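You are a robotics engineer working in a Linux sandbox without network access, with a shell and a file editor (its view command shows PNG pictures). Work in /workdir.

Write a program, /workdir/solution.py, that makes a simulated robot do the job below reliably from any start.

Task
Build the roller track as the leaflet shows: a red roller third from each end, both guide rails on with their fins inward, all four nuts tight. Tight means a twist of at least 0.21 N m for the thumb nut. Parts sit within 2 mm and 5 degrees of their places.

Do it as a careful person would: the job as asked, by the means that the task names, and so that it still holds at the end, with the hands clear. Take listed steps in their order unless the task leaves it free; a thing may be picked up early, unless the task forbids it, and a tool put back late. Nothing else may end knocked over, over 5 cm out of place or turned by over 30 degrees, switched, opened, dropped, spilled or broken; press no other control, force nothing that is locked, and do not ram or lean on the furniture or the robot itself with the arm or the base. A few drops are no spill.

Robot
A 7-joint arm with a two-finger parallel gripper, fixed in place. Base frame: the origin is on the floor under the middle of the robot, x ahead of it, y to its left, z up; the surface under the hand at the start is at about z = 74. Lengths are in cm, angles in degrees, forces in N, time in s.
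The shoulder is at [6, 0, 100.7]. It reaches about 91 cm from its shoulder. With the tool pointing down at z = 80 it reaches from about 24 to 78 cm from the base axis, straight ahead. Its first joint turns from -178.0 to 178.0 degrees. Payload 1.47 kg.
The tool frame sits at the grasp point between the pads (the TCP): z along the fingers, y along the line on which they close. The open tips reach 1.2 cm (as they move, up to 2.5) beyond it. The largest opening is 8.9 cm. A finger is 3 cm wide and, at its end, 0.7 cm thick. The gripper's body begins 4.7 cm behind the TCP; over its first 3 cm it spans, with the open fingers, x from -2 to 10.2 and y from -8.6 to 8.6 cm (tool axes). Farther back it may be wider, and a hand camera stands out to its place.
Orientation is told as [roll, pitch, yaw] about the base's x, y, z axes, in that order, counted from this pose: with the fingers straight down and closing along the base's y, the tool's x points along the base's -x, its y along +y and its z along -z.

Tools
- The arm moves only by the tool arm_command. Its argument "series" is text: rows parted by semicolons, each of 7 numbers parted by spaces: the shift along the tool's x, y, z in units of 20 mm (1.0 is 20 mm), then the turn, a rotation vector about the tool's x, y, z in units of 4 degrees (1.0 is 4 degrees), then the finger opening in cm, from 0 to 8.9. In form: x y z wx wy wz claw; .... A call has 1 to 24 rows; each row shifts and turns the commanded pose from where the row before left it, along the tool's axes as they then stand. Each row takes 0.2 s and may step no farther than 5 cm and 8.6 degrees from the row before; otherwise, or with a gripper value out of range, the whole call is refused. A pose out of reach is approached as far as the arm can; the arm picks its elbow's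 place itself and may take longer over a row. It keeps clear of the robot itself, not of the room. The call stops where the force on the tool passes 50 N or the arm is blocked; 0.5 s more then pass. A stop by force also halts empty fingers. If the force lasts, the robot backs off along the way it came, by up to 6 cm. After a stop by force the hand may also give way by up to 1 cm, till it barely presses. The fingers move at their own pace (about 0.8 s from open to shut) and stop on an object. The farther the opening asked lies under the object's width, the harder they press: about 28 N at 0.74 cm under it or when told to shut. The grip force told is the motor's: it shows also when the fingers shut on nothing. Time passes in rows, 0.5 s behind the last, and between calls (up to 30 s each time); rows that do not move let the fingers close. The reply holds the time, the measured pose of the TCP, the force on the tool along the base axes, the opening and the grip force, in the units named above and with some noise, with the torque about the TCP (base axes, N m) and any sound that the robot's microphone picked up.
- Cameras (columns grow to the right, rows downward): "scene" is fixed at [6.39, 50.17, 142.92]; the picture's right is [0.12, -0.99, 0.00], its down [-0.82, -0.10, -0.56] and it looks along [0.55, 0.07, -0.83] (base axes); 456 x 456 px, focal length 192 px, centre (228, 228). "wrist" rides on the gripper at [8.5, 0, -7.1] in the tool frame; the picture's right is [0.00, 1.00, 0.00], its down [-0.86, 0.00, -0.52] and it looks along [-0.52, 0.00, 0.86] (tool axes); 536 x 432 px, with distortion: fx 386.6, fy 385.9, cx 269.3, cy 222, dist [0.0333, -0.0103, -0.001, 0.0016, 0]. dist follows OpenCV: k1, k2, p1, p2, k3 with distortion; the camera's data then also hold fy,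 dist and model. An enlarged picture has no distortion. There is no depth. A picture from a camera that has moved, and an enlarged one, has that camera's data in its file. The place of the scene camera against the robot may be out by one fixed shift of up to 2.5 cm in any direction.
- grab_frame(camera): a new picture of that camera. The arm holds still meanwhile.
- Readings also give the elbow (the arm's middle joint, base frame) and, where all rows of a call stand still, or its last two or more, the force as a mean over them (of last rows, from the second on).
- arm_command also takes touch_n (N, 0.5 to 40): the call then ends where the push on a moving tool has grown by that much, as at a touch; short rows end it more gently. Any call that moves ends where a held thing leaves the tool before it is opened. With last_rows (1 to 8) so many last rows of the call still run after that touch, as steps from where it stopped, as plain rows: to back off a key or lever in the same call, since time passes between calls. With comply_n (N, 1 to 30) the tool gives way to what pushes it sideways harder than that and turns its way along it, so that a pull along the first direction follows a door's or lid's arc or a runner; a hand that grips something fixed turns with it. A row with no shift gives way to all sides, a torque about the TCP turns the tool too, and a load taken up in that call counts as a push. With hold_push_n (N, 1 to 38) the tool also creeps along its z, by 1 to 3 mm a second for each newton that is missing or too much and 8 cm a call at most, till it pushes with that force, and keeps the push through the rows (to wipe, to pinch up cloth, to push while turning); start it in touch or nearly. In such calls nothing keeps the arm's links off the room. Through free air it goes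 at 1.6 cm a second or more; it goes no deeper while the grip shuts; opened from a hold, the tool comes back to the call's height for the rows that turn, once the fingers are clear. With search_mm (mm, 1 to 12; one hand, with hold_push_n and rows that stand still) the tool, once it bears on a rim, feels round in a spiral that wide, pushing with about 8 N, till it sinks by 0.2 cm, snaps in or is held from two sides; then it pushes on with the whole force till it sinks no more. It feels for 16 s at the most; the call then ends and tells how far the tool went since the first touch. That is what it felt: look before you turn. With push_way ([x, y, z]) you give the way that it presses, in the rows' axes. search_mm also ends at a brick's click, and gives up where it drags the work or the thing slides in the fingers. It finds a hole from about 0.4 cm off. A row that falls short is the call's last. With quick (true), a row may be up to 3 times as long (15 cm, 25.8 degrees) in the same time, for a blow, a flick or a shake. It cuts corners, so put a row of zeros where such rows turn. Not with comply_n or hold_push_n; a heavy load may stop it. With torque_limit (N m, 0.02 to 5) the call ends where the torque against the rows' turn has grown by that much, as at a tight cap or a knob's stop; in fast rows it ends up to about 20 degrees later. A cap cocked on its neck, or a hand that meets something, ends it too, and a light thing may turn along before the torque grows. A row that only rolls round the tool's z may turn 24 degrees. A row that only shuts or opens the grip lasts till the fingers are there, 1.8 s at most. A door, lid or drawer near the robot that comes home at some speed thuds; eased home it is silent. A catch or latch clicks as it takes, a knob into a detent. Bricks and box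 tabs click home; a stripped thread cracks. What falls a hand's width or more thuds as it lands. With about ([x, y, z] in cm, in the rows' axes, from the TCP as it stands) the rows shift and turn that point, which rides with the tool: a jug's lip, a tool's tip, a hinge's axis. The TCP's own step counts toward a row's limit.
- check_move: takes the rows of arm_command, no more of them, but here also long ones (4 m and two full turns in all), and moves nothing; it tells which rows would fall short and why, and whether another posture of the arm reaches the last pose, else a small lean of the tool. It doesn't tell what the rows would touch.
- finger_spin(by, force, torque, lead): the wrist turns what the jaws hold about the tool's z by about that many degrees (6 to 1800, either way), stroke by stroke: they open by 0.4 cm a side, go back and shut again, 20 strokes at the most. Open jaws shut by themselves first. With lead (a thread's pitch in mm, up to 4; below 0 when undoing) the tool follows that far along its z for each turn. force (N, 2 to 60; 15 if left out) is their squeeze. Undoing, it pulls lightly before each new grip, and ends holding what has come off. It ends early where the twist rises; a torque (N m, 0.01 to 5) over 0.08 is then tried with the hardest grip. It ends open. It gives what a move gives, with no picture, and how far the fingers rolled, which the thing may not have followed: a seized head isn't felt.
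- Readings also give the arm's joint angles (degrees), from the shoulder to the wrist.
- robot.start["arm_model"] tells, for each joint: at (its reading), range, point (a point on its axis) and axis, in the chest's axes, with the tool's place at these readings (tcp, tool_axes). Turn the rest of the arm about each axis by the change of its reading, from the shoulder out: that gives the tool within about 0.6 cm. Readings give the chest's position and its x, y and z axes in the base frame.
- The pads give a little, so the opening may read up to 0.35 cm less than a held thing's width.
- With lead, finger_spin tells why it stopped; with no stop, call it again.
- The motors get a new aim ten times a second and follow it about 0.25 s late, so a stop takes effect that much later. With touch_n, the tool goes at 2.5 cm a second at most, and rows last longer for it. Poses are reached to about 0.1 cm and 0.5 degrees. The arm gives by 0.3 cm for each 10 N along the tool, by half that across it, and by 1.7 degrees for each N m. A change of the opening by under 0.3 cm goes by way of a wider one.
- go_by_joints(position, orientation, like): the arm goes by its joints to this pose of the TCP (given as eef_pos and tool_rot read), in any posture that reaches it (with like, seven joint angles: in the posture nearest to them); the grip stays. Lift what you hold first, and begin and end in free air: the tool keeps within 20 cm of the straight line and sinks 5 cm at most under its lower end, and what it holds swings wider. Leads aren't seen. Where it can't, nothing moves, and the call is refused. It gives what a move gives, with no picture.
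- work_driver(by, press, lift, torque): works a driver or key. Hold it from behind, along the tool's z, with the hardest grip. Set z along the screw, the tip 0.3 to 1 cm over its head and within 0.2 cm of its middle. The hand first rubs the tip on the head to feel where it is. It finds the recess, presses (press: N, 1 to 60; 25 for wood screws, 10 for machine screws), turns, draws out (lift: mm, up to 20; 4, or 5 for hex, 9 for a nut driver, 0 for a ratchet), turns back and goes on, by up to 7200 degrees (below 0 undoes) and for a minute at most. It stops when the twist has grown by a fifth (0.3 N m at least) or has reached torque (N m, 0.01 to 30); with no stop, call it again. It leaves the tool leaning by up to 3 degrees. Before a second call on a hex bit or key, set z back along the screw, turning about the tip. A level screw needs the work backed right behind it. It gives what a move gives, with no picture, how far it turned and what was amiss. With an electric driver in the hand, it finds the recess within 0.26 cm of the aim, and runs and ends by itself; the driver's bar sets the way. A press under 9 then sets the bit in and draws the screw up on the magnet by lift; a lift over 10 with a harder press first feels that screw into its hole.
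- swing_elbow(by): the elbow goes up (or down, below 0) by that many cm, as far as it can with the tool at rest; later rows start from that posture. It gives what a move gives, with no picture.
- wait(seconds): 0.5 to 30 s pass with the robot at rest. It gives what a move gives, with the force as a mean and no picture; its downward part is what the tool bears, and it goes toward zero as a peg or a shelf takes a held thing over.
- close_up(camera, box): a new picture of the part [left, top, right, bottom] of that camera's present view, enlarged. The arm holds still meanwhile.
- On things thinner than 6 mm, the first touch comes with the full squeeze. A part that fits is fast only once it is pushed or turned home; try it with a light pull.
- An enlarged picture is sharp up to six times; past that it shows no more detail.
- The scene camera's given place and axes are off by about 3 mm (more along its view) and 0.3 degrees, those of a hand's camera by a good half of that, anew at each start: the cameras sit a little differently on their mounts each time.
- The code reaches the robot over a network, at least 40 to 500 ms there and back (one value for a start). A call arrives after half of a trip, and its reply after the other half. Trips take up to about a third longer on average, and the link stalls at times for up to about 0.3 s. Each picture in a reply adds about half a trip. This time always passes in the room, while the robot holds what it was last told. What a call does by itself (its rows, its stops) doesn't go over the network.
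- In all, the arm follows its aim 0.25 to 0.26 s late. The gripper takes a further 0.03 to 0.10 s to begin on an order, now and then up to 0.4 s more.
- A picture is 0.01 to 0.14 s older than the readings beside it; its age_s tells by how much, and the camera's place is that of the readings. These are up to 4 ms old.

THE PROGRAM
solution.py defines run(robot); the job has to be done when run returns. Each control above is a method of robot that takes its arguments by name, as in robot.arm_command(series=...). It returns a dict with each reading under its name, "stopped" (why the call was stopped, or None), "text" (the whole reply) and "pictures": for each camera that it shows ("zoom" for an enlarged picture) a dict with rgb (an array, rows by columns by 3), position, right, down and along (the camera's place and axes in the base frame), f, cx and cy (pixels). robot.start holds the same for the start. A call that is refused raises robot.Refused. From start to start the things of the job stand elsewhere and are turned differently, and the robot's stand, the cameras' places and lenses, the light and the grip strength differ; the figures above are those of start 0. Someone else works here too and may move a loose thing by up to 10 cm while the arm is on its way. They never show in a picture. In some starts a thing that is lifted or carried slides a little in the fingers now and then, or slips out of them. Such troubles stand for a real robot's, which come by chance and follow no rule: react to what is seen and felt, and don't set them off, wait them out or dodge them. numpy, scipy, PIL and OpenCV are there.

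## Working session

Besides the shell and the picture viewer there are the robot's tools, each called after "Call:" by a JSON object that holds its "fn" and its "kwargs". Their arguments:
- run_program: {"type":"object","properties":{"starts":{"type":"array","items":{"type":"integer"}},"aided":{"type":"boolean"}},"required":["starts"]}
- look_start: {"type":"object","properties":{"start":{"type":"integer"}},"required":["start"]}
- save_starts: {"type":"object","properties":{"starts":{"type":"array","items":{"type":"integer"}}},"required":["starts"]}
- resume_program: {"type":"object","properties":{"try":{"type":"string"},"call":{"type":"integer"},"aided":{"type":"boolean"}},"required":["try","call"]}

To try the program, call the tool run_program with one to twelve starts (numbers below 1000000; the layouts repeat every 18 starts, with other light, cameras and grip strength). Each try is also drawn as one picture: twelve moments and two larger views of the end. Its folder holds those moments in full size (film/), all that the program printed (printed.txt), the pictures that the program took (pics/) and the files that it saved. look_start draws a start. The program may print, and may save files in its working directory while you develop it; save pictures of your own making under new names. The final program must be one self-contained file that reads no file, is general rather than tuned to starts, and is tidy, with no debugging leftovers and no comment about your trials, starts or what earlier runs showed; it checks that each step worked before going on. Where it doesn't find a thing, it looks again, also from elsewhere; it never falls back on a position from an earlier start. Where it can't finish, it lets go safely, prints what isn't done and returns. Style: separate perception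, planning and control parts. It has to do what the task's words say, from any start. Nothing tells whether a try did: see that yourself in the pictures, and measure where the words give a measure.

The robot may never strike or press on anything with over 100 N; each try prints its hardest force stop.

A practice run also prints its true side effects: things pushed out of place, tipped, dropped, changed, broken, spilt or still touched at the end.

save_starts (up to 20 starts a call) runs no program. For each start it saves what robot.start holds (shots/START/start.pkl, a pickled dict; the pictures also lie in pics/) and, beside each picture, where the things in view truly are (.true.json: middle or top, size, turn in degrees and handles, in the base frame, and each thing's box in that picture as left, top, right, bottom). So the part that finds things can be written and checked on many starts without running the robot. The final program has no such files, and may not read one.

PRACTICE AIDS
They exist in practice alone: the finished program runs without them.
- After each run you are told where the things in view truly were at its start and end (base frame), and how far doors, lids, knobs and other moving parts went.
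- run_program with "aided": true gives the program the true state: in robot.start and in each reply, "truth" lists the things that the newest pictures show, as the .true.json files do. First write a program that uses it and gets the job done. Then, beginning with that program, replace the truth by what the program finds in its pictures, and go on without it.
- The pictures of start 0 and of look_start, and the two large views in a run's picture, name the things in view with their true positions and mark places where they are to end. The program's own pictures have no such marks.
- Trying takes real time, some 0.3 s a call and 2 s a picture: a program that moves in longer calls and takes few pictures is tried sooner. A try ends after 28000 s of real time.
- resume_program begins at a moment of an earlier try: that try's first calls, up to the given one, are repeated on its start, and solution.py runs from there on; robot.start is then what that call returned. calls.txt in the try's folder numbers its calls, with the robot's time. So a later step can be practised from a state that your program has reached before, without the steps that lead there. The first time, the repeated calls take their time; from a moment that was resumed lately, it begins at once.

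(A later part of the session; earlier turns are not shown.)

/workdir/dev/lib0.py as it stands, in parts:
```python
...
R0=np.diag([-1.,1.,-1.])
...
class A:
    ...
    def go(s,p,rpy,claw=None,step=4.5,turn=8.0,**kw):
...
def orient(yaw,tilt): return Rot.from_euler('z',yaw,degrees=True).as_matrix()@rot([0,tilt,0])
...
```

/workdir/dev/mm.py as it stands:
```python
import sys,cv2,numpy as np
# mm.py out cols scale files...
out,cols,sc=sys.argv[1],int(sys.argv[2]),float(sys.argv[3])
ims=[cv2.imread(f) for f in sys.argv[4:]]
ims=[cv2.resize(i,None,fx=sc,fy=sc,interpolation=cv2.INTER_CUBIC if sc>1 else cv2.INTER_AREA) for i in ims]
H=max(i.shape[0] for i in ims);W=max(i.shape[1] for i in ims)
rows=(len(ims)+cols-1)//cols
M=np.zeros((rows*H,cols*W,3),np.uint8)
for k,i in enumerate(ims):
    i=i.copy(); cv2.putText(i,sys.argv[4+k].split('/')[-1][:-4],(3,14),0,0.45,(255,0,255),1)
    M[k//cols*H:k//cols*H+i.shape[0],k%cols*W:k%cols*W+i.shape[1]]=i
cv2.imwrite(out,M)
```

```bash
cd /workdir && cat runs/007_start2/printed.txt | cut -c1-190;  python3 dev/mm.py dev/v.png 3 1 $(ls runs/007_start2/pics/*.png | grep -v 000_)
```

```text
j t 3.6 [50.01, -30.03, 94.98] [0.0, -0.2, 149.7] F [-0.9, -0.6, -0.5] T [-0.02, -0.01, 0.0] gap 8.88 0.1 J [-32.0, 12.9, -2.5, 103.7, 0.6, 63.5, -4.5] stop None []
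   w 4.8 [ 50. -30.  95.] err [ 0.02  0.01 -0.01] [ 0.1   0.17 -0.1 ] F [0.9, -0.4, -0.4] gap 8.88 None
mv 7.0 [45. -5. 85.] err [0.09 0.18 0.09] [-0.2 -0.1  0.1] F [-0.4, -0.2, -0.3] gap 8.88 None
   w 8.3 [45. -5. 85.] err [0.09 0.14 0.08] [-0.1 -0.1 -0. ] F [0.6, 0.5, -0.1] gap 8.88 None
   w 11.1 [45. -5. 85.] err [0.09 0.14 0.08] [-0.1 -0.1 -0. ] F [-1.1, 0.8, -1.4] gap 8.88 None
mv 12.1 [45.   -4.98 85.  ] err [0.09 0.12 0.08] [-0.1 -0.1 -0. ] F [-0.1, -0.2, 0.3] gap 8.88 None
mv 13.1 [45.   -4.95 85.  ] err [0.09 0.09 0.08] [-0.1 -0.1 -0. ] F [0.1, 0.4, 0.3] gap 8.88 None
mv 14.0 [45.  -4.9 85. ] err [0.09 0.04 0.08] [-0.1 -0.1 -0. ] F [0.1, 0.6, 0.5] gap 8.88 None
mv 15.0 [45.  -4.8 85. ] err [-0.01  0.12  0.1 ] [-0.1 -0.1 -0. ] F [0.4, -0.3, -0.5] gap 8.88 None
mv 16.1 [45.  -4.9 85. ] err [ 0.02 -0.03  0.1 ] [-0.  -0.1  0. ] F [0.4, -0.1, 1.0] gap 8.88 None
mv 17.0 [45.   -4.95 85.  ] err [0.03 0.03 0.1 ] [-0.1 -0.1 -0. ] F [-0.7, 0.0, 0.2] gap 8.88 None
mv 18.0 [45. -5. 85.] err [-0.06 -0.04  0.09] [-0.1 -0.1 -0. ] F [0.1, 0.3, -0.1] gap 8.88 None
mv 19.0 [45.   -5.05 85.  ] err [-0.05  0.03  0.09] [-0.1 -0.1 -0. ] F [0.6, 0.1, -0.3] gap 8.88 None
mv 20.0 [45.  -5.1 85. ] err [-0.02 -0.04 -0.01] [-0.  -0.1  0. ] F [-0.1, 0.1, -0.8] gap 8.88 None
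mv 21.0 [45.  -5.3 85. ] err [ 0.02  0.   -0.01] [-0.  -0.1  0. ] F [0.3, 0.4, 0.9] gap 8.88 None
mv 22.0 [45.05 -5.3  85.  ] err [-0.02  0.01 -0.01] [-0.1 -0.1 -0. ] F [0.5, -0.3, 0.8] gap 8.88 None
mv 23.0 [45.1 -5.3 85. ] err [ 0.   -0.03 -0.04] [-0.1 -0.1 -0. ] F [-0.7, -0.2, -0.2] gap 8.88 None
mv 24.0 [45.2 -5.3 85. ] err [ 0.01 -0.06 -0.03] [-0.1 -0.1 -0. ] F [0.5, -0.2, 0.1] gap 8.88 None
mv 25.0 [45.1 -5.3 85. ] err [-0.04 -0.03 -0.01] [-0.1 -0.1 -0. ] F [-0.2, -0.3, -0.9] gap 8.88 None
mv 26.0 [45.  -5.3 85. ] err [-0.02  0.03 -0.03] [-0.1 -0.1 -0. ] F [0.0, 0.0, 0.1] gap 8.88 None
mv 27.0 [44.9 -5.3 85. ] err [ 0.01  0.05 -0.01] [-0.1 -0.1 -0. ] F [-0.3, 0.8, -0.2] gap 8.88 None
mv 28.0 [45. -5. 83.] err [-0.03 -0.07  0.08] [-0.1  0.   0. ] F [-0.3, -0.1, 0.0] gap 8.88 None
   w 29.4 [45. -5. 83.] err [-0.03 -0.07  0.06] [-0.1 -0.1 -0. ] F [0.3, -0.8, 0.1] gap 8.88 None
mv 32.1 [60. 10. 85.] err [ 0.08 -0.03 -0.12] [-0.13  0.18 -0.3 ] F [0.7, 0.5, 0.3] gap 8.88 None
   w 33.5 [60. 10. 85.] err [ 0.04  0.   -0.11] [-0.02  0.1   0.  ] F [0.1, 0.0, 0.6] gap 8.88 None
mv 34.5 [60. 10. 83.] err [ 0.17 -0.01 -0.02] [-0.12  0.08 -0.  ] F [-0.7, -0.3, 0.4] gap 8.88 None
   w 35.8 [60. 10. 83.] err [ 0.13 -0.01 -0.05] [-0.02  0.1   0.  ] F [0.0, 0.4, 0.0] gap 8.88 None
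mv 38.7 [ 52. -35.  85.] err [0.19 0.   0.09] [ 0.22 -0.01  0.1 ] F [0.1, -0.3, -0.1] gap 8.88 None
   w 40.0 [ 52. -35.  85.] err [ 0.12 -0.09  0.1 ] [ 0.   0.  -0.1] F [-0.3, 0.3, -0.8] gap 8.88 None
mv 41.9 [ 52.  -35.   77.3] err [-0.08  0.03 -0.05] [ 0.   0.  -0.1] F [0.1, 0.2, 0.0] gap 8.88 None
mv 46.0 [ 52.  -35.   74.3] err [ 0.03 -0.01  0.93] [ 0.   0.  -0.1] F [0.2, 0.6, 0.1] gap 8.88 stopped in row 16: the force on the tool changed by as much as was asked; the commanded pose n
TOUCH 8.9 8.88 [52.03, -35.01, 75.23] [0.2, 0.6, 0.1]
   w 47.2 [ 52.03 -35.01  75.23] err [0. 0. 0.] [0. 0. 0.] F [-0.2, -0.4, 0.5] gap 8.88 None
mv 49.0 [ 52.  -35.   77.3] err [ 0.09 -0.01  0.  ] [0. 0. 0.] F [1.2, 0.1, 0.0] gap 4.98 None
mv 51.5 [ 52.  -35.   74.3] err [ 0.06 -0.14  1.99] [0. 0. 0.] F [0.0, -0.1, -0.1] gap 4.98 stopped in row 8: the force on the tool changed by as much as was asked; the commanded pose now li
TOUCH 5 4.98 [52.06, -35.14, 76.29] [0.0, -0.1, -0.1]
t: 51.5
eef_pos: [52.06, -35.14, 76.29]
tool_rot: [0.0, 0.0, 149.9]
force: [0.0, -0.1, -0.1]
ft_torque: [0.02, 0.05, 0.02]
finger_gap: 4.98
finger_force: 0.1
joint angles: [-41.7, 36.5, 4.9, 101.4, -4.3, 42.2, -4.4]
elbow: [22.58, -14.02, 120.86]
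joints allow a turn about the tool's z of: [210.0, -200.0]
chest position: [0.0, -0.0, 100.7]
chest axes: [[1.0, 0.0, 0.0], [0.0, 1.0, 0.0], [0.0, 0.0, 1.0]]
stopped in row 8: the force on the tool changed by as much as was asked; the commanded pose now lies on the row's line, as far along as the tool got
   w 52.7 [ 52.06 -35.14  76.29] err [0.   0.02 0.  ] [0. 0. 0.] F [-0.2, 0.7, 0.2] gap 4.98 None
mv 54.5 [ 52.  -35.   77.3] err [0.06 0.13 0.03] [ 0.   0.  -0.1] F [-0.6, -1.0, -0.7] gap 3.6 None
mv 57.3 [ 52.  -35.   74.3] err [-0.1   0.21  2.17] [ 0.   0.  -0.1] F [-0.4, -0.3, 0.1] gap 3.6 stopped in row 8: the force on the tool changed by as much as was asked; the commanded pose n
TOUCH 3.6 3.6 [51.9, -34.79, 76.47] [-0.4, -0.3, 0.1]
   w 58.5 [ 51.9  -34.79  76.47] err [0. 0. 0.] [0. 0. 0.] F [-0.4, 1.6, -0.2] gap 3.6 None
mv 60.3 [ 52.  -35.   77.3] err [ 0.06  0.02 -0.09] [0. 0. 0.] F [0.4, 0.6, 0.6] gap 2.76 None
mv 62.4 [ 52.  -35.   74.3] err [ 0.07 -0.13  2.21] [0.05 0.09 0.  ] F [-0.3, 0.2, 0.9] gap 2.76 stopped in row 7: the force on the tool changed by as much as was asked; the commanded pose n
TOUCH 2.8 2.76 [52.07, -35.13, 76.51] [-0.3, 0.2, 0.9]
   w 63.7 [ 52.07 -35.13  76.51] err [0.07 0.06 0.  ] [-0.05 -0.09  0.1 ] F [0.1, -0.1, 0.0] gap 2.76 None
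mv 65.5 [ 52.  -35.   77.3] err [-0.04  0.03  0.05] [-0.05 -0.09 -0.  ] F [-0.3, 0.0, -0.1] gap 1.95 None
mv 67.8 [ 52.  -35.   74.3] err [0.02 0.13 2.23] [-0.05 -0.09 -0.  ] F [0.4, 0.1, 0.3] gap 1.95 stopped in row 7: the force on the tool changed by as much as was asked; the commanded pose no
TOUCH 2.0 1.95 [52.02, -34.87, 76.53] [0.4, 0.1, 0.3]
   w 69.1 [ 52.02 -34.87  76.53] err [0.01 0.01 0.  ] [0. 0. 0.] F [-0.5, 0.2, -0.2] gap 1.95 None
mv 70.8 [ 52.  -35.   77.3] err [ 0.01 -0.02 -0.03] [0.  0.  0.1] F [-1.0, 1.0, -0.2] gap 1.36 None
mv 73.5 [ 52.  -35.   74.3] err [-0.08 -0.12  2.21] [0.05 0.09 0.1 ] F [-0.3, 0.1, 0.2] gap 1.36 stopped in row 8: the force on the tool changed by as much as was asked; the commanded pose n
TOUCH 1.4 1.36 [51.92, -35.12, 76.51] [-0.3, 0.1, 0.2]
   w 74.8 [ 51.92 -35.12  76.51] err [0.02 0.   0.  ] [-0.05 -0.09 -0.1 ] F [-0.3, 0.2, -0.1] gap 1.36 None
mv 76.6 [ 52.  -35.   77.3] err [-0.01  0.06 -0.02] [-0.05 -0.09  0.3 ] F [-0.6, -0.1, 0.6] gap 0.62 None
mv 78.9 [ 52.  -35.   74.3] err [0.02 0.05 2.2 ] [-0.05 -0.09  0.3 ] F [0.6, -0.3, 0.5] gap 0.62 stopped in row 7: the force on the tool changed by as much as was asked; the commanded pose n
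TOUCH 0.65 0.62 [52.02, -34.95, 76.5] [0.6, -0.3, 0.5]
   w 80.1 [ 52.02 -34.95  76.5 ] err [0. 0. 0.] [0. 0. 0.] F [0.6, 0.1, 0.5] gap 0.62 None
mv 81.9 [ 52.  -35.   77.3] err [ 0.03  0.04 -0.04] [0. 0. 0.] F [0.0, 0.4, -0.2] gap 0.0 None
mv 84.5 [ 52.  -35.   74.3] err [-0.01  0.09  2.13] [0. 0. 0.] F [0.2, -0.9, 0.5] gap 0.0 stopped in row 7: the force on the tool changed by as much as was asked; the commanded pose now lies
TOUCH 0 0.0 [51.99, -34.91, 76.43] [0.2, -0.9, 0.5]
   w 85.8 [ 51.99 -34.91  76.43] err [0.   0.01 0.  ] [0. 0. 0.] F [-0.7, 0.3, 0.9] gap 0.0 None
mv 88.3 [ 50. -38.  95.] err [ 0.11 -0.13 -0.32] [0.  0.  0.2] F [0.1, 1.0, 0.1] gap 2.0 None
mv 90.0 [ 45. -45. 110.] err [ 0.09 -0.02 -0.28] [ 0.   0.  -0.3] F [-0.3, -0.4, 0.7] gap 2.0 None
   w 91.3 [ 45. -45. 110.] err [ 0.1  -0.01 -0.3 ] [ 0.05  0.09 -0.3 ] F [-0.2, -0.2, -0.6] gap 2.0 None
mv 92.5 [ 45. -42. 112.] err [ 0.11 -2.6  -1.99] [-13.48 -50.13 -23.33] F [1.1, 0.3, -0.6] gap 2.0 None
   w 93.8 [ 45. -42. 112.] err [ 0.08 -2.53 -1.95] [-13.46 -50.03 -23.33] F [-0.3, 0.2, -0.5] gap 2.0 None
mv 98.5 [ 45. -42. 112.] err [-0.04 -2.64 -1.74] [-13.61 -50.   -23.37] F [0.0, -0.3, 0.5] gap 2.0 None
   w 99.8 [ 45. -42. 112.] err [-0.03 -2.64 -1.74] [-13.61 -50.   -23.37] F [-0.2, -0.3, 0.2] gap 2.0 None
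mv 103.4 [ 45. -42. 112.] err [-0.03 -2.67 -1.79] [-13.3  -50.11 -23.09] F [-0.3, 0.3, 0.3] gap 2.0 None
   w 104.6 [ 45. -42. 112.] err [-0.03 -2.68 -1.78] [-13.25 -50.12 -23.28] F [-0.3, -0.5, -0.7] gap 2.0 None
```

View /workdir/dev/v.png

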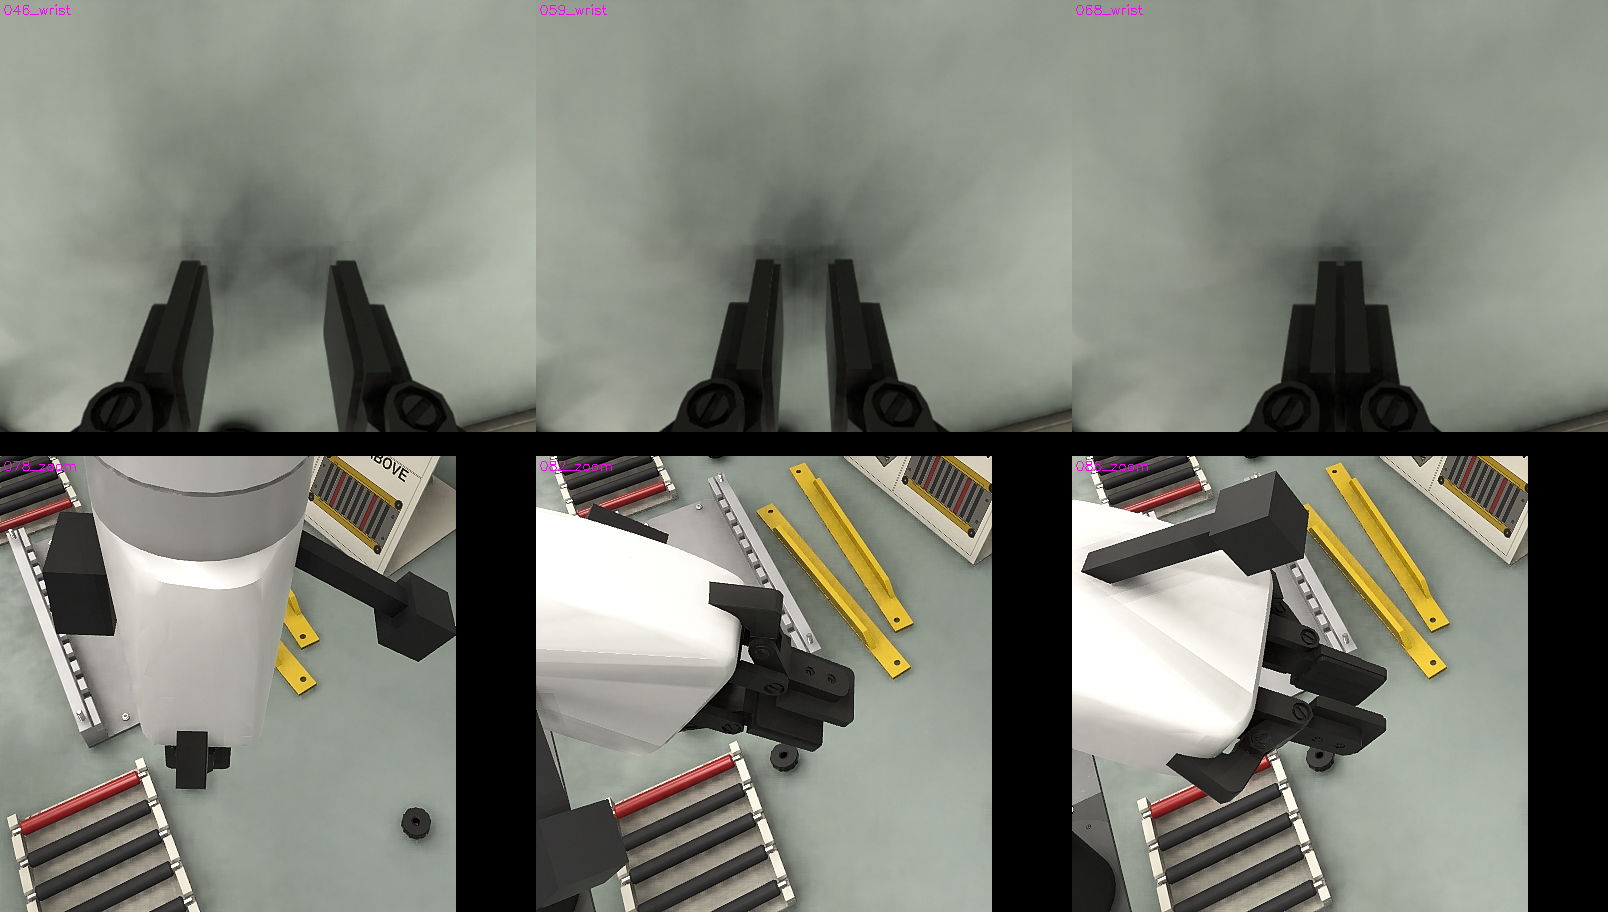

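```bash
cd /workdir && cat dev/lib0.py > solution.py; cat >> solution.py <<'E'
def run(robot):
    a=A(robot); a.show=lambda *x:None
    out=[]
    def pose(az,r=47,z=113,tilt=38): return np.array([6+r*np.cos(np.radians(az)),r*np.sin(np.radians(az)),z]),orient(az+180,tilt)
    for i,az in enumerate([72,36,0,-36]):
        p,R=pose(az)
        if i==0:
            e=Rot.from_matrix(R@R0.T).as_euler('xyz',degrees=True)
            a.last=robot.go_by_joints(position=p.tolist(),orientation=e.tolist(),like=[az,-30,0,130,0,40,0])
        else: a.go(p,R)
        a.last=robot.wait(seconds=0.5)
        r=robot.grab_frame(camera='wrist')
        out.append(dict(pic=r['pictures']['wrist'],truth=r.get('truth'),read={k:v for k,v in a.last.items() if k not in('truth','pictures')}))
    pickle.dump(out,open('survey.pkl','wb'))
E
```

```text
(no output)
```

Call:
{"fn": "run_program", "kwargs": {"starts": [0,1,2,3,4,5,6,7,8], "aided": true}}

```text
start 0: the program ran to its end; ended at 16 s after 12 calls; force stops 0; side effects: none; picture: runs/008_start0/film.png
truly, at the start (base frame, cm): roller middle [10.1, 53.7, 75.6], turned -27.0 degrees; roller middle [13.1, 52.2, 75.6], turned -27.0 degrees; brake roller middle [21.9, 47.7, 75.6], turned -27.0 degrees; roller middle [16.0, 50.7, 75.6], turned -27.0 degrees; roller middle [18.9, 49.2, 75.6], turned -27.0 degrees; roller middle [50.1, 17.9, 75.6], turned -32.0 degrees; roller middle [52.8, 16.2, 75.6], turned -32.0 degrees; brake roller middle [47.3, 19.7, 75.6], turned -32.0 degrees; roller middle [55.6, 14.4, 75.6], turned -32.0 degrees; roller middle [58.4, 12.6, 75.6], turned -32.0 degrees; guide rail middle [46.2, 47.3, 75.1], turned -44.0 degrees; guide rail middle [49.8, 51.8, 75.1], turned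 138.0 degrees; thumb nut middle [26.7, 62.8, 74.7], turned 122.0 degrees; thumb nut middle [33.8, 66.9, 74.7], turned -25.0 degrees; thumb nut middle [62.4, 35.5, 74.7], turned -168.0 degrees; thumb nut middle [74.4, 34.2, 74.7], turned -82.0 degrees
truly, at the end (base frame, cm): roller middle [10.1, 53.7, 75.6], turned -27.0 degrees; roller middle [13.1, 52.2, 75.6], turned -27.0 degrees; brake roller middle [21.9, 47.7, 75.6], turned -27.0 degrees; roller middle [16.0, 50.7, 75.6], turned -27.0 degrees; roller middle [18.9, 49.2, 75.6], turned -27.0 degrees; roller middle [50.1, 17.9, 75.6], turned -32.0 degrees; roller middle [52.8, 16.2, 75.6], turned -32.0 degrees; brake roller middle [47.3, 19.7, 75.6], turned -32.0 degrees; roller middle [55.6, 14.4, 75.6], turned -32.0 degrees; roller middle [58.4, 12.6, 75.6], turned -32.0 degrees; guide rail middle [46.2, 47.3, 75.1], turned -44.0 degrees; guide rail middle [49.8, 51.8, 75.1], turned 138.0 degrees; thumb nut middle [26.7, 62.8, 74.7], turned 122.0 degrees; thumb nut middle [33.8, 66.9, 74.7], turned -25.0 degrees; thumb nut middle [62.4, 35.5, 74.7], turned -168.0 degrees

start 1: the program ran to its end; ended at 16 s after 12 calls; force stops 0; side effects: none; picture: runs/008_start1/film.png
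truly, at the start (base frame, cm): roller middle [18.6, 59.2, 75.6], turned -40.0 degrees; roller middle [21.1, 57.1, 75.6], turned -40.0 degrees; brake roller middle [28.7, 50.7, 75.6], turned -40.0 degrees; roller middle [23.6, 55.0, 75.6], turned -40.0 degrees; roller middle [26.2, 52.9, 75.6], turned -40.0 degrees; roller middle [61.6, 14.1, 75.6], turned -36.0 degrees; roller middle [64.2, 12.2, 75.6], turned -36.0 degrees; brake roller middle [58.9, 16.0, 75.6], turned -36.0 degrees; roller middle [66.8, 10.3, 75.6], turned -36.0 degrees; roller middle [69.6, 8.3, 75.6], turned -36.0 degrees; guide rail middle [51.6, 45.2, 75.1], turned -45.0 degrees; guide rail middle [54.9, 47.9, 75.1], turned 135.0 degrees; thumb nut middle [26.2, 29.5, 74.7], turned -85.0 degrees; thumb nut middle [36.3, 76.7, 74.7], turned -13.0 degrees; thumb nut middle [65.1, 27.4, 74.7], turned -33.0 degrees; thumb nut middle [80.5, 15.7, 74.7], turned -18.0 degrees
truly, at the end (base frame, cm): roller middle [61.6, 14.1, 75.6], turned -36.0 degrees; roller middle [64.2, 12.2, 75.6], turned -36.0 degrees; roller middle [66.8, 10.3, 75.6], turned -36.0 degrees; roller middle [69.6, 8.3, 75.6], turned -36.0 degrees; guide rail middle [51.6, 45.2, 75.1], turned -45.0 degrees; guide rail middle [54.9, 47.9, 75.1], turned 135.0 degrees; thumb nut middle [80.5, 15.7, 74.7], turned -18.0 degrees

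start 2: the program ran to its end; ended at 18 s after 12 calls; force stops 0; side effects: none; picture: runs/008_start2/film.png
truly, at the start (base frame, cm): roller middle [39.8, 27.8, 75.6], turned -89.0 degrees; roller middle [39.8, 24.5, 75.6], turned -89.0 degrees; brake roller middle [39.9, 14.6, 75.6], turned -89.0 degrees; roller middle [39.8, 21.2, 75.6], turned -89.0 degrees; roller middle [39.9, 17.9, 75.6], turned -89.0 degrees; roller middle [34.5, -30.2, 75.6], turned -92.0 degrees; roller middle [34.4, -33.4, 75.6], turned -92.0 degrees; brake roller middle [34.6, -26.9, 75.6], turned -92.0 degrees; roller middle [34.2, -36.7, 75.6], turned -92.0 degrees; roller middle [34.1, -40.1, 75.6], turned -92.0 degrees; guide rail middle [56.2, -4.5, 75.1], turned -83.0 degrees; guide rail middle [62.7, -5.0, 75.1], turned 90.0 degrees; thumb nut middle [55.4, 24.4, 74.7], turned 31.0 degrees; thumb nut middle [53.9, 19.1, 74.7], turned 100.0 degrees; thumb nut middle [44.8, -29.0, 74.7], turned -120.0 degrees; thumb nut middle [61.4, -44.3, 74.7], turned -136.0 degrees
truly, at the end (base frame, cm): roller middle [39.8, 27.8, 75.6], turned -89.0 degrees; roller middle [39.8, 24.5, 75.6], turned -89.0 degrees; roller middle [39.8, 21.2, 75.6], turned -89.0 degrees; roller middle [34.5, -30.2, 75.6], turned -92.0 degrees; roller middle [34.4, -33.4, 75.6], turned -92.0 degrees; brake roller middle [34.6, -26.9, 75.6], turned -92.0 degrees; roller middle [34.2, -36.7, 75.6], turned -92.0 degrees; roller middle [34.1, -40.1, 75.6], turned -92.0 degrees; guide rail middle [56.2, -4.5, 75.1], turned -83.0 degrees; guide rail middle [62.7, -5.0, 75.1], turned 90.0 degrees; thumb nut middle [44.8, -29.0, 74.7], turned -120.0 degrees; thumb nut middle [61.4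, -44.3, 74.7], turned -136.0 degrees; roller rest middle [34.4, -33.5, 74.9], turned -92.0 degrees

start 3: the program ran to its end; ended at 15 s after 12 calls; force stops 0; side effects: none; picture: runs/008_start3/film.png
truly, at the start (base frame, cm): roller middle [20.8, 45.0, 75.6], turned -36.0 degrees; roller middle [23.5, 43.1, 75.6], turned -36.0 degrees; brake roller middle [31.5, 37.3, 75.6], turned -36.0 degrees; roller middle [26.1, 41.2, 75.6], turned -36.0 degrees; roller middle [28.8, 39.3, 75.6], turned -36.0 degrees; roller middle [58.3, 1.1, 75.6], turned -59.0 degrees; roller middle [59.9, -1.6, 75.6], turned -59.0 degrees; brake roller middle [56.6, 4.0, 75.6], turned -59.0 degrees; roller middle [61.6, -4.5, 75.6], turned -59.0 degrees; roller middle [63.3, -7.4, 75.6], turned -59.0 degrees; guide rail middle [54.0, 31.3, 75.1], turned -45.0 degrees; guide rail middle [59.2, 34.9, 75.1], turned 139.0 degrees; thumb nut middle [49.4, 53.1, 74.7], turned -143.0 degrees; thumb nut middle [33.4, 57.9, 74.7], turned 15.0 degrees; thumb nut middle [72.8, 19.4, 74.7], turned -154.0 degrees; thumb nut middle [80.0, 10.4, 74.7], turned 35.0 degrees
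truly, at the end (base frame, cm): roller middle [20.8, 45.0, 75.6], turned -36.0 degrees; roller middle [23.5, 43.1, 75.6], turned -36.0 degrees; brake roller middle [31.5, 37.3, 75.6], turned -36.0 degrees; roller middle [26.1, 41.2, 75.6], turned -36.0 degrees; roller middle [28.8, 39.3, 75.6], turned -36.0 degrees; roller middle [58.3, 1.1, 75.6], turned -59.0 degrees; roller middle [59.9, -1.6, 75.6], turned -59.0 degrees; brake roller middle [56.6, 4.0, 75.6], turned -59.0 degrees; roller middle [61.6, -4.5, 75.6], turned -59.0 degrees; roller middle [63.3, -7.4, 75.6], turned -59.0 degrees; guide rail middle [54.0, 31.3, 75.1], turned -45.0 degrees; guide rail middle [59.2, 34.9, 75.1], turned 139.0 degrees; thumb nut middle [49.4, 53.1, 74.7], turned -143.0 degrees; thumb nut middle [33.4, 57.9, 74.7], turned 15.0 degrees; thumb nut middle [72.8, 19.4, 74.7], turned -154.0 degrees

start 4: the program ran to its end; ended at 18 s after 12 calls; force stops 0; side effects: none; picture: runs/008_start4/film.png
truly, at the start (base frame, cm): roller middle [19.3, 52.0, 75.6], turned -37.0 degrees; roller middle [21.9, 50.0, 75.6], turned -37.0 degrees; brake roller middle [29.8, 44.0, 75.6], turned -37.0 degrees; roller middle [24.5, 48.0, 75.6], turned -37.0 degrees; roller middle [27.2, 46.0, 75.6], turned -37.0 degrees; roller middle [57.3, 5.8, 75.6], turned -47.0 degrees; roller middle [59.5, 3.4, 75.6], turned -47.0 degrees; brake roller middle [55.1, 8.2, 75.6], turned -47.0 degrees; roller middle [61.8, 1.0, 75.6], turned -47.0 degrees; roller middle [64.1, -1.4, 75.6], turned -47.0 degrees; guide rail middle [51.4, 45.1, 75.1], turned -43.0 degrees; guide rail middle [62.7, 44.4, 75.1], turned 138.0 degrees; thumb nut middle [35.3, 58.3, 74.7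], turned 15.0 degrees; thumb nut middle [30.8, 61.5, 74.7], turned 48.0 degrees; thumb nut middle [66.9, 25.8, 74.7], turned 39.0 degrees; thumb nut middle [80.1, 3.5, 74.7], turned 109.0 degrees
truly, at the end (base frame, cm): roller middle [19.3, 52.0, 75.6], turned -37.0 degrees; roller middle [21.9, 50.0, 75.6], turned -37.0 degrees; brake roller middle [29.8, 44.0, 75.6], turned -37.0 degrees; roller middle [24.5, 48.0, 75.6], turned -37.0 degrees; roller middle [27.2, 46.0, 75.6], turned -37.0 degrees; roller middle [57.3, 5.8, 75.6], turned -47.0 degrees; roller middle [59.5, 3.4, 75.6], turned -47.0 degrees; brake roller middle [55.1, 8.2, 75.6], turned -47.0 degrees; roller middle [61.8, 1.0, 75.6], turned -47.0 degrees; roller middle [64.1, -1.4, 75.6], turned -47.0 degrees; guide rail middle [51.4, 45.1, 75.1], turned -43.0 degrees; guide rail middle [62.7, 44.4, 75.1], turned 138.0 degrees; thumb nut middle [35.3, 58.3, 74.7], turned 15.0 degrees; thumb nut middle [30.8, 61.5, 74.7], turned 48.0 degrees; thumb nut middle [66.9, 25.8, 74.7], turned 39.0 degrees; thumb nut middle [80.1, 3.5, 74.7], turned 109.0 degrees

start 5: the program ran to its end; ended at 16 s after 12 calls; force stops 0; side effects: none; picture: runs/008_start5/film.png
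truly, at the start (base frame, cm): roller middle [0.1, 60.4, 75.6], turned -36.0 degrees; roller middle [2.7, 58.4, 75.6], turned -36.0 degrees; brake roller middle [10.7, 52.6, 75.6], turned -36.0 degrees; roller middle [5.4, 56.5, 75.6], turned -36.0 degrees; roller middle [8.0, 54.5, 75.6], turned -36.0 degrees; roller middle [42.5, 18.0, 75.6], turned -40.0 degrees; roller middle [44.9, 15.9, 75.6], turned -40.0 degrees; brake roller middle [39.9, 20.1, 75.6], turned -40.0 degrees; roller middle [47.4, 13.8, 75.6], turned -40.0 degrees; roller middle [50.0, 11.6, 75.6], turned -40.0 degrees; guide rail middle [33.9, 52.5, 75.1], turned -41.0 degrees; guide rail middle [39.5, 56.1, 75.1], turned 134.0 degrees; thumb nut middle [21.5, 68.6, 74.7], turned -93.0 degrees; thumb nut middle [15.4, 74.0, 74.7], turned 72.0 degrees; thumb nut middle [52.6, 34.7, 74.7], turned -133.0 degrees; thumb nut middle [62.4, 32.1, 74.7], turned 25.0 degrees
truly, at the end (base frame, cm): roller middle [0.1, 60.4, 75.6], turned -36.0 degrees; roller middle [2.7, 58.4, 75.6], turned -36.0 degrees; brake roller middle [10.7, 52.6, 75.6], turned -36.0 degrees; roller middle [5.4, 56.5, 75.6], turned -36.0 degrees; roller middle [8.0, 54.5, 75.6], turned -36.0 degrees; roller middle [42.5, 18.0, 75.6], turned -40.0 degrees; roller middle [44.9, 15.9, 75.6], turned -40.0 degrees; brake roller middle [39.9, 20.1, 75.6], turned -40.0 degrees; roller middle [47.4, 13.8, 75.6], turned -40.0 degrees; roller middle [50.0, 11.6, 75.6], turned -40.0 degrees; guide rail middle [33.9, 52.5, 75.1], turned -41.0 degrees; guide rail middle [39.5, 56.1, 75.1], turned 134.0 degrees; thumb nut middle [21.5, 68.6, 74.7], turned -93.0 degrees; thumb nut middle [15.4, 74.0, 74.7], turned 72.0 degrees;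 thumb nut middle [52.6, 34.7, 74.7], turned -133.0 degrees; thumb nut middle [62.4, 32.1, 74.7], turned 25.0 degrees

start 6: the program ran to its end; ended at 16 s after 12 calls; force stops 0; side effects: none; picture: runs/008_start6/film.png
truly, at the start (base frame, cm): roller middle [39.9, 30.8, 75.6], turned -89.0 degrees; roller middle [40.0, 27.5, 75.6], turned -89.0 degrees; brake roller middle [40.1, 17.6, 75.6], turned -89.0 degrees; roller middle [40.0, 24.2, 75.6], turned -89.0 degrees; roller middle [40.1, 20.9, 75.6], turned -89.0 degrees; roller middle [45.2, -25.3, 75.6], turned -75.0 degrees; roller middle [46.0, -28.4, 75.6], turned -75.0 degrees; brake roller middle [44.3, -22.2, 75.6], turned -75.0 degrees; roller middle [46.8, -31.6, 75.6], turned -75.0 degrees; roller middle [47.7, -34.9, 75.6], turned -75.0 degrees; guide rail middle [61.2, 0.0, 75.1], turned -88.0 degrees; guide rail middle [70.2, 2.1, 75.1], turned 84.0 degrees; thumb nut middle [38.1, 36.0, 74.7], turned -179.0 degrees; thumb nut middle [62.4, -22.7, 74.7], turned -141.0 degrees; thumb nut middle [67.2, -30.9, 74.7], turned 137.0 degrees; roller rest middle [40.0, 24.1, 74.9], turned -89.0 degrees
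truly, at the end (base frame, cm): roller middle [39.9, 30.8, 75.6], turned -89.0 degrees; roller middle [40.0, 27.5, 75.6], turned -89.0 degrees; brake roller middle [40.1, 17.6, 75.6], turned -89.0 degrees; roller middle [40.0, 24.2, 75.6], turned -89.0 degrees; roller middle [40.1, 20.9, 75.6], turned -89.0 degrees; roller middle [45.2, -25.3, 75.6], turned -75.0 degrees; roller middle [46.0, -28.4, 75.6], turned -75.0 degrees; brake roller middle [44.3, -22.2, 75.6], turned -75.0 degrees; roller middle [46.8, -31.6, 75.6], turned -75.0 degrees; roller middle [47.7, -34.9, 75.6], turned -75.0 degrees; guide rail middle [61.2, 0.0, 75.1], turned -88.0 degrees; guide rail middle [70.2, 2.1, 75.1], turned 84.0 degrees; thumb nut middle [38.1, 36.0, 74.7], turned -179.0 degrees; thumb nut middle [62.4, -22.7, 74.7], turned -141.0 degrees; thumb nut middle [67.2, -30.9, 74.7], turned 137.0 degrees; roller rest middle [46.0, -28.5, 74.9], turned -75.0 degrees

start 7: the program ran to its end; ended at 15 s after 12 calls; force stops 0; side effects: none; picture: runs/008_start7/film.png
truly, at the start (base frame, cm): roller middle [22.3, 54.3, 75.6], turned -56.0 degrees; roller middle [24.2, 51.6, 75.6], turned -56.0 degrees; brake roller middle [29.8, 43.4, 75.6], turned -56.0 degrees; roller middle [26.0, 48.8, 75.6], turned -56.0 degrees; roller middle [27.9, 46.1, 75.6], turned -56.0 degrees; roller middle [63.3, 15.3, 75.6], turned -45.0 degrees; roller middle [65.5, 13.0, 75.6], turned -45.0 degrees; brake roller middle [60.9, 17.6, 75.6], turned -45.0 degrees; roller middle [67.9, 10.7, 75.6], turned -45.0 degrees; roller middle [70.3, 8.3, 75.6], turned -45.0 degrees; guide rail middle [54.6, 43.9, 75.1], turned -46.0 degrees; guide rail middle [63.4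, 43.9, 75.1], turned 131.0 degrees; thumb nut middle [38.4, 57.9, 74.7], turned -35.0 degrees; thumb nut middle [47.1, 67.1, 74.7], turned 119.0 degrees; thumb nut middle [72.3, 23.9, 74.7], turned -154.0 degrees; roller rest middle [26.1, 48.8, 74.9], turned -56.0 degrees
truly, at the end (base frame, cm): roller middle [22.3, 54.3, 75.6], turned -56.0 degrees; roller middle [24.2, 51.6, 75.6], turned -56.0 degrees; brake roller middle [29.8, 43.4, 75.6], turned -56.0 degrees; roller middle [26.0, 48.8, 75.6], turned -56.0 degrees; roller middle [27.9, 46.1, 75.6], turned -56.0 degrees; roller middle [63.3, 15.3, 75.6], turned -45.0 degrees; roller middle [65.5, 13.0, 75.6], turned -45.0 degrees; brake roller middle [60.9, 17.6, 75.6], turned -45.0 degrees; roller middle [67.9, 10.7, 75.6], turned -45.0 degrees; roller middle [70.3, 8.3, 75.6], turned -45.0 degrees; guide rail middle [54.6, 43.9, 75.1], turned -46.0 degrees; guide rail middle [63.4, 43.9, 75.1], turned 131.0 degrees; thumb nut middle [38.4, 57.9, 74.7], turned -35.0 degrees; thumb nut middle [47.1, 67.1, 74.7], turned 119.0 degrees

start 8: the program ran to its end; ended at 19 s after 12 calls; force stops 0; side effects: none; picture: runs/008_start8/film.png
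truly, at the start (base frame, cm): roller middle [16.2, 55.3, 75.6], turned -48.0 degrees; roller middle [18.4, 52.8, 75.6], turned -48.0 degrees; brake roller middle [25.0, 45.4, 75.6], turned -48.0 degrees; roller middle [20.6, 50.4, 75.6], turned -48.0 degrees; roller middle [22.8, 47.9, 75.6], turned -48.0 degrees; roller middle [56.5, 16.6, 75.6], turned -54.0 degrees; roller middle [58.3, 14.0, 75.6], turned -54.0 degrees; brake roller middle [54.5, 19.3, 75.6], turned -54.0 degrees; roller middle [60.3, 11.3, 75.6], turned -54.0 degrees; roller middle [62.3, 8.6, 75.6], turned -54.0 degrees; guide rail middle [52.4, 43.7, 75.1], turned -41.0 degrees; guide rail middle [58.3, 46.7, 75.1], turned 134.0 degrees; thumb nut middle [36.2, 56.2, 74.7], turned -131.0 degrees; thumb nut middle [41.4, 74.6, 74.7], turned 62.0 degrees; thumb nut middle [64.9, 26.9, 74.7], turned 42.0 degrees; thumb nut middle [76.6, 33.8, 74.7], turned -100.0 degrees
truly, at the end (base frame, cm): roller middle [16.2, 55.3, 75.6], turned -48.0 degrees; roller middle [18.4, 52.8, 75.6], turned -48.0 degrees; brake roller middle [25.0, 45.4, 75.6], turned -48.0 degrees; roller middle [20.6, 50.4, 75.6], turned -48.0 degrees; roller middle [22.8, 47.9, 75.6], turned -48.0 degrees; roller middle [56.5, 16.6, 75.6], turned -54.0 degrees; roller middle [58.3, 14.0, 75.6], turned -54.0 degrees; brake roller middle [54.5, 19.3, 75.6], turned -54.0 degrees; roller middle [60.3, 11.3, 75.6], turned -54.0 degrees; roller middle [62.3, 8.6, 75.6], turned -54.0 degrees; guide rail middle [52.4, 43.7, 75.1], turned -41.0 degrees; guide rail middle [58.3, 46.7, 75.1], turned 134.0 degrees; thumb nut middle [36.2, 56.2, 74.7], turned -131.0 degrees; thumb nut middle [41.4, 74.6, 74.7], turned 62.0 degrees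; thumb nut middle [64.9, 26.9, 74.7], turned 42.0 degrees; thumb nut middle [76.6, 33.8, 74.7], turned -100.0 degrees
```

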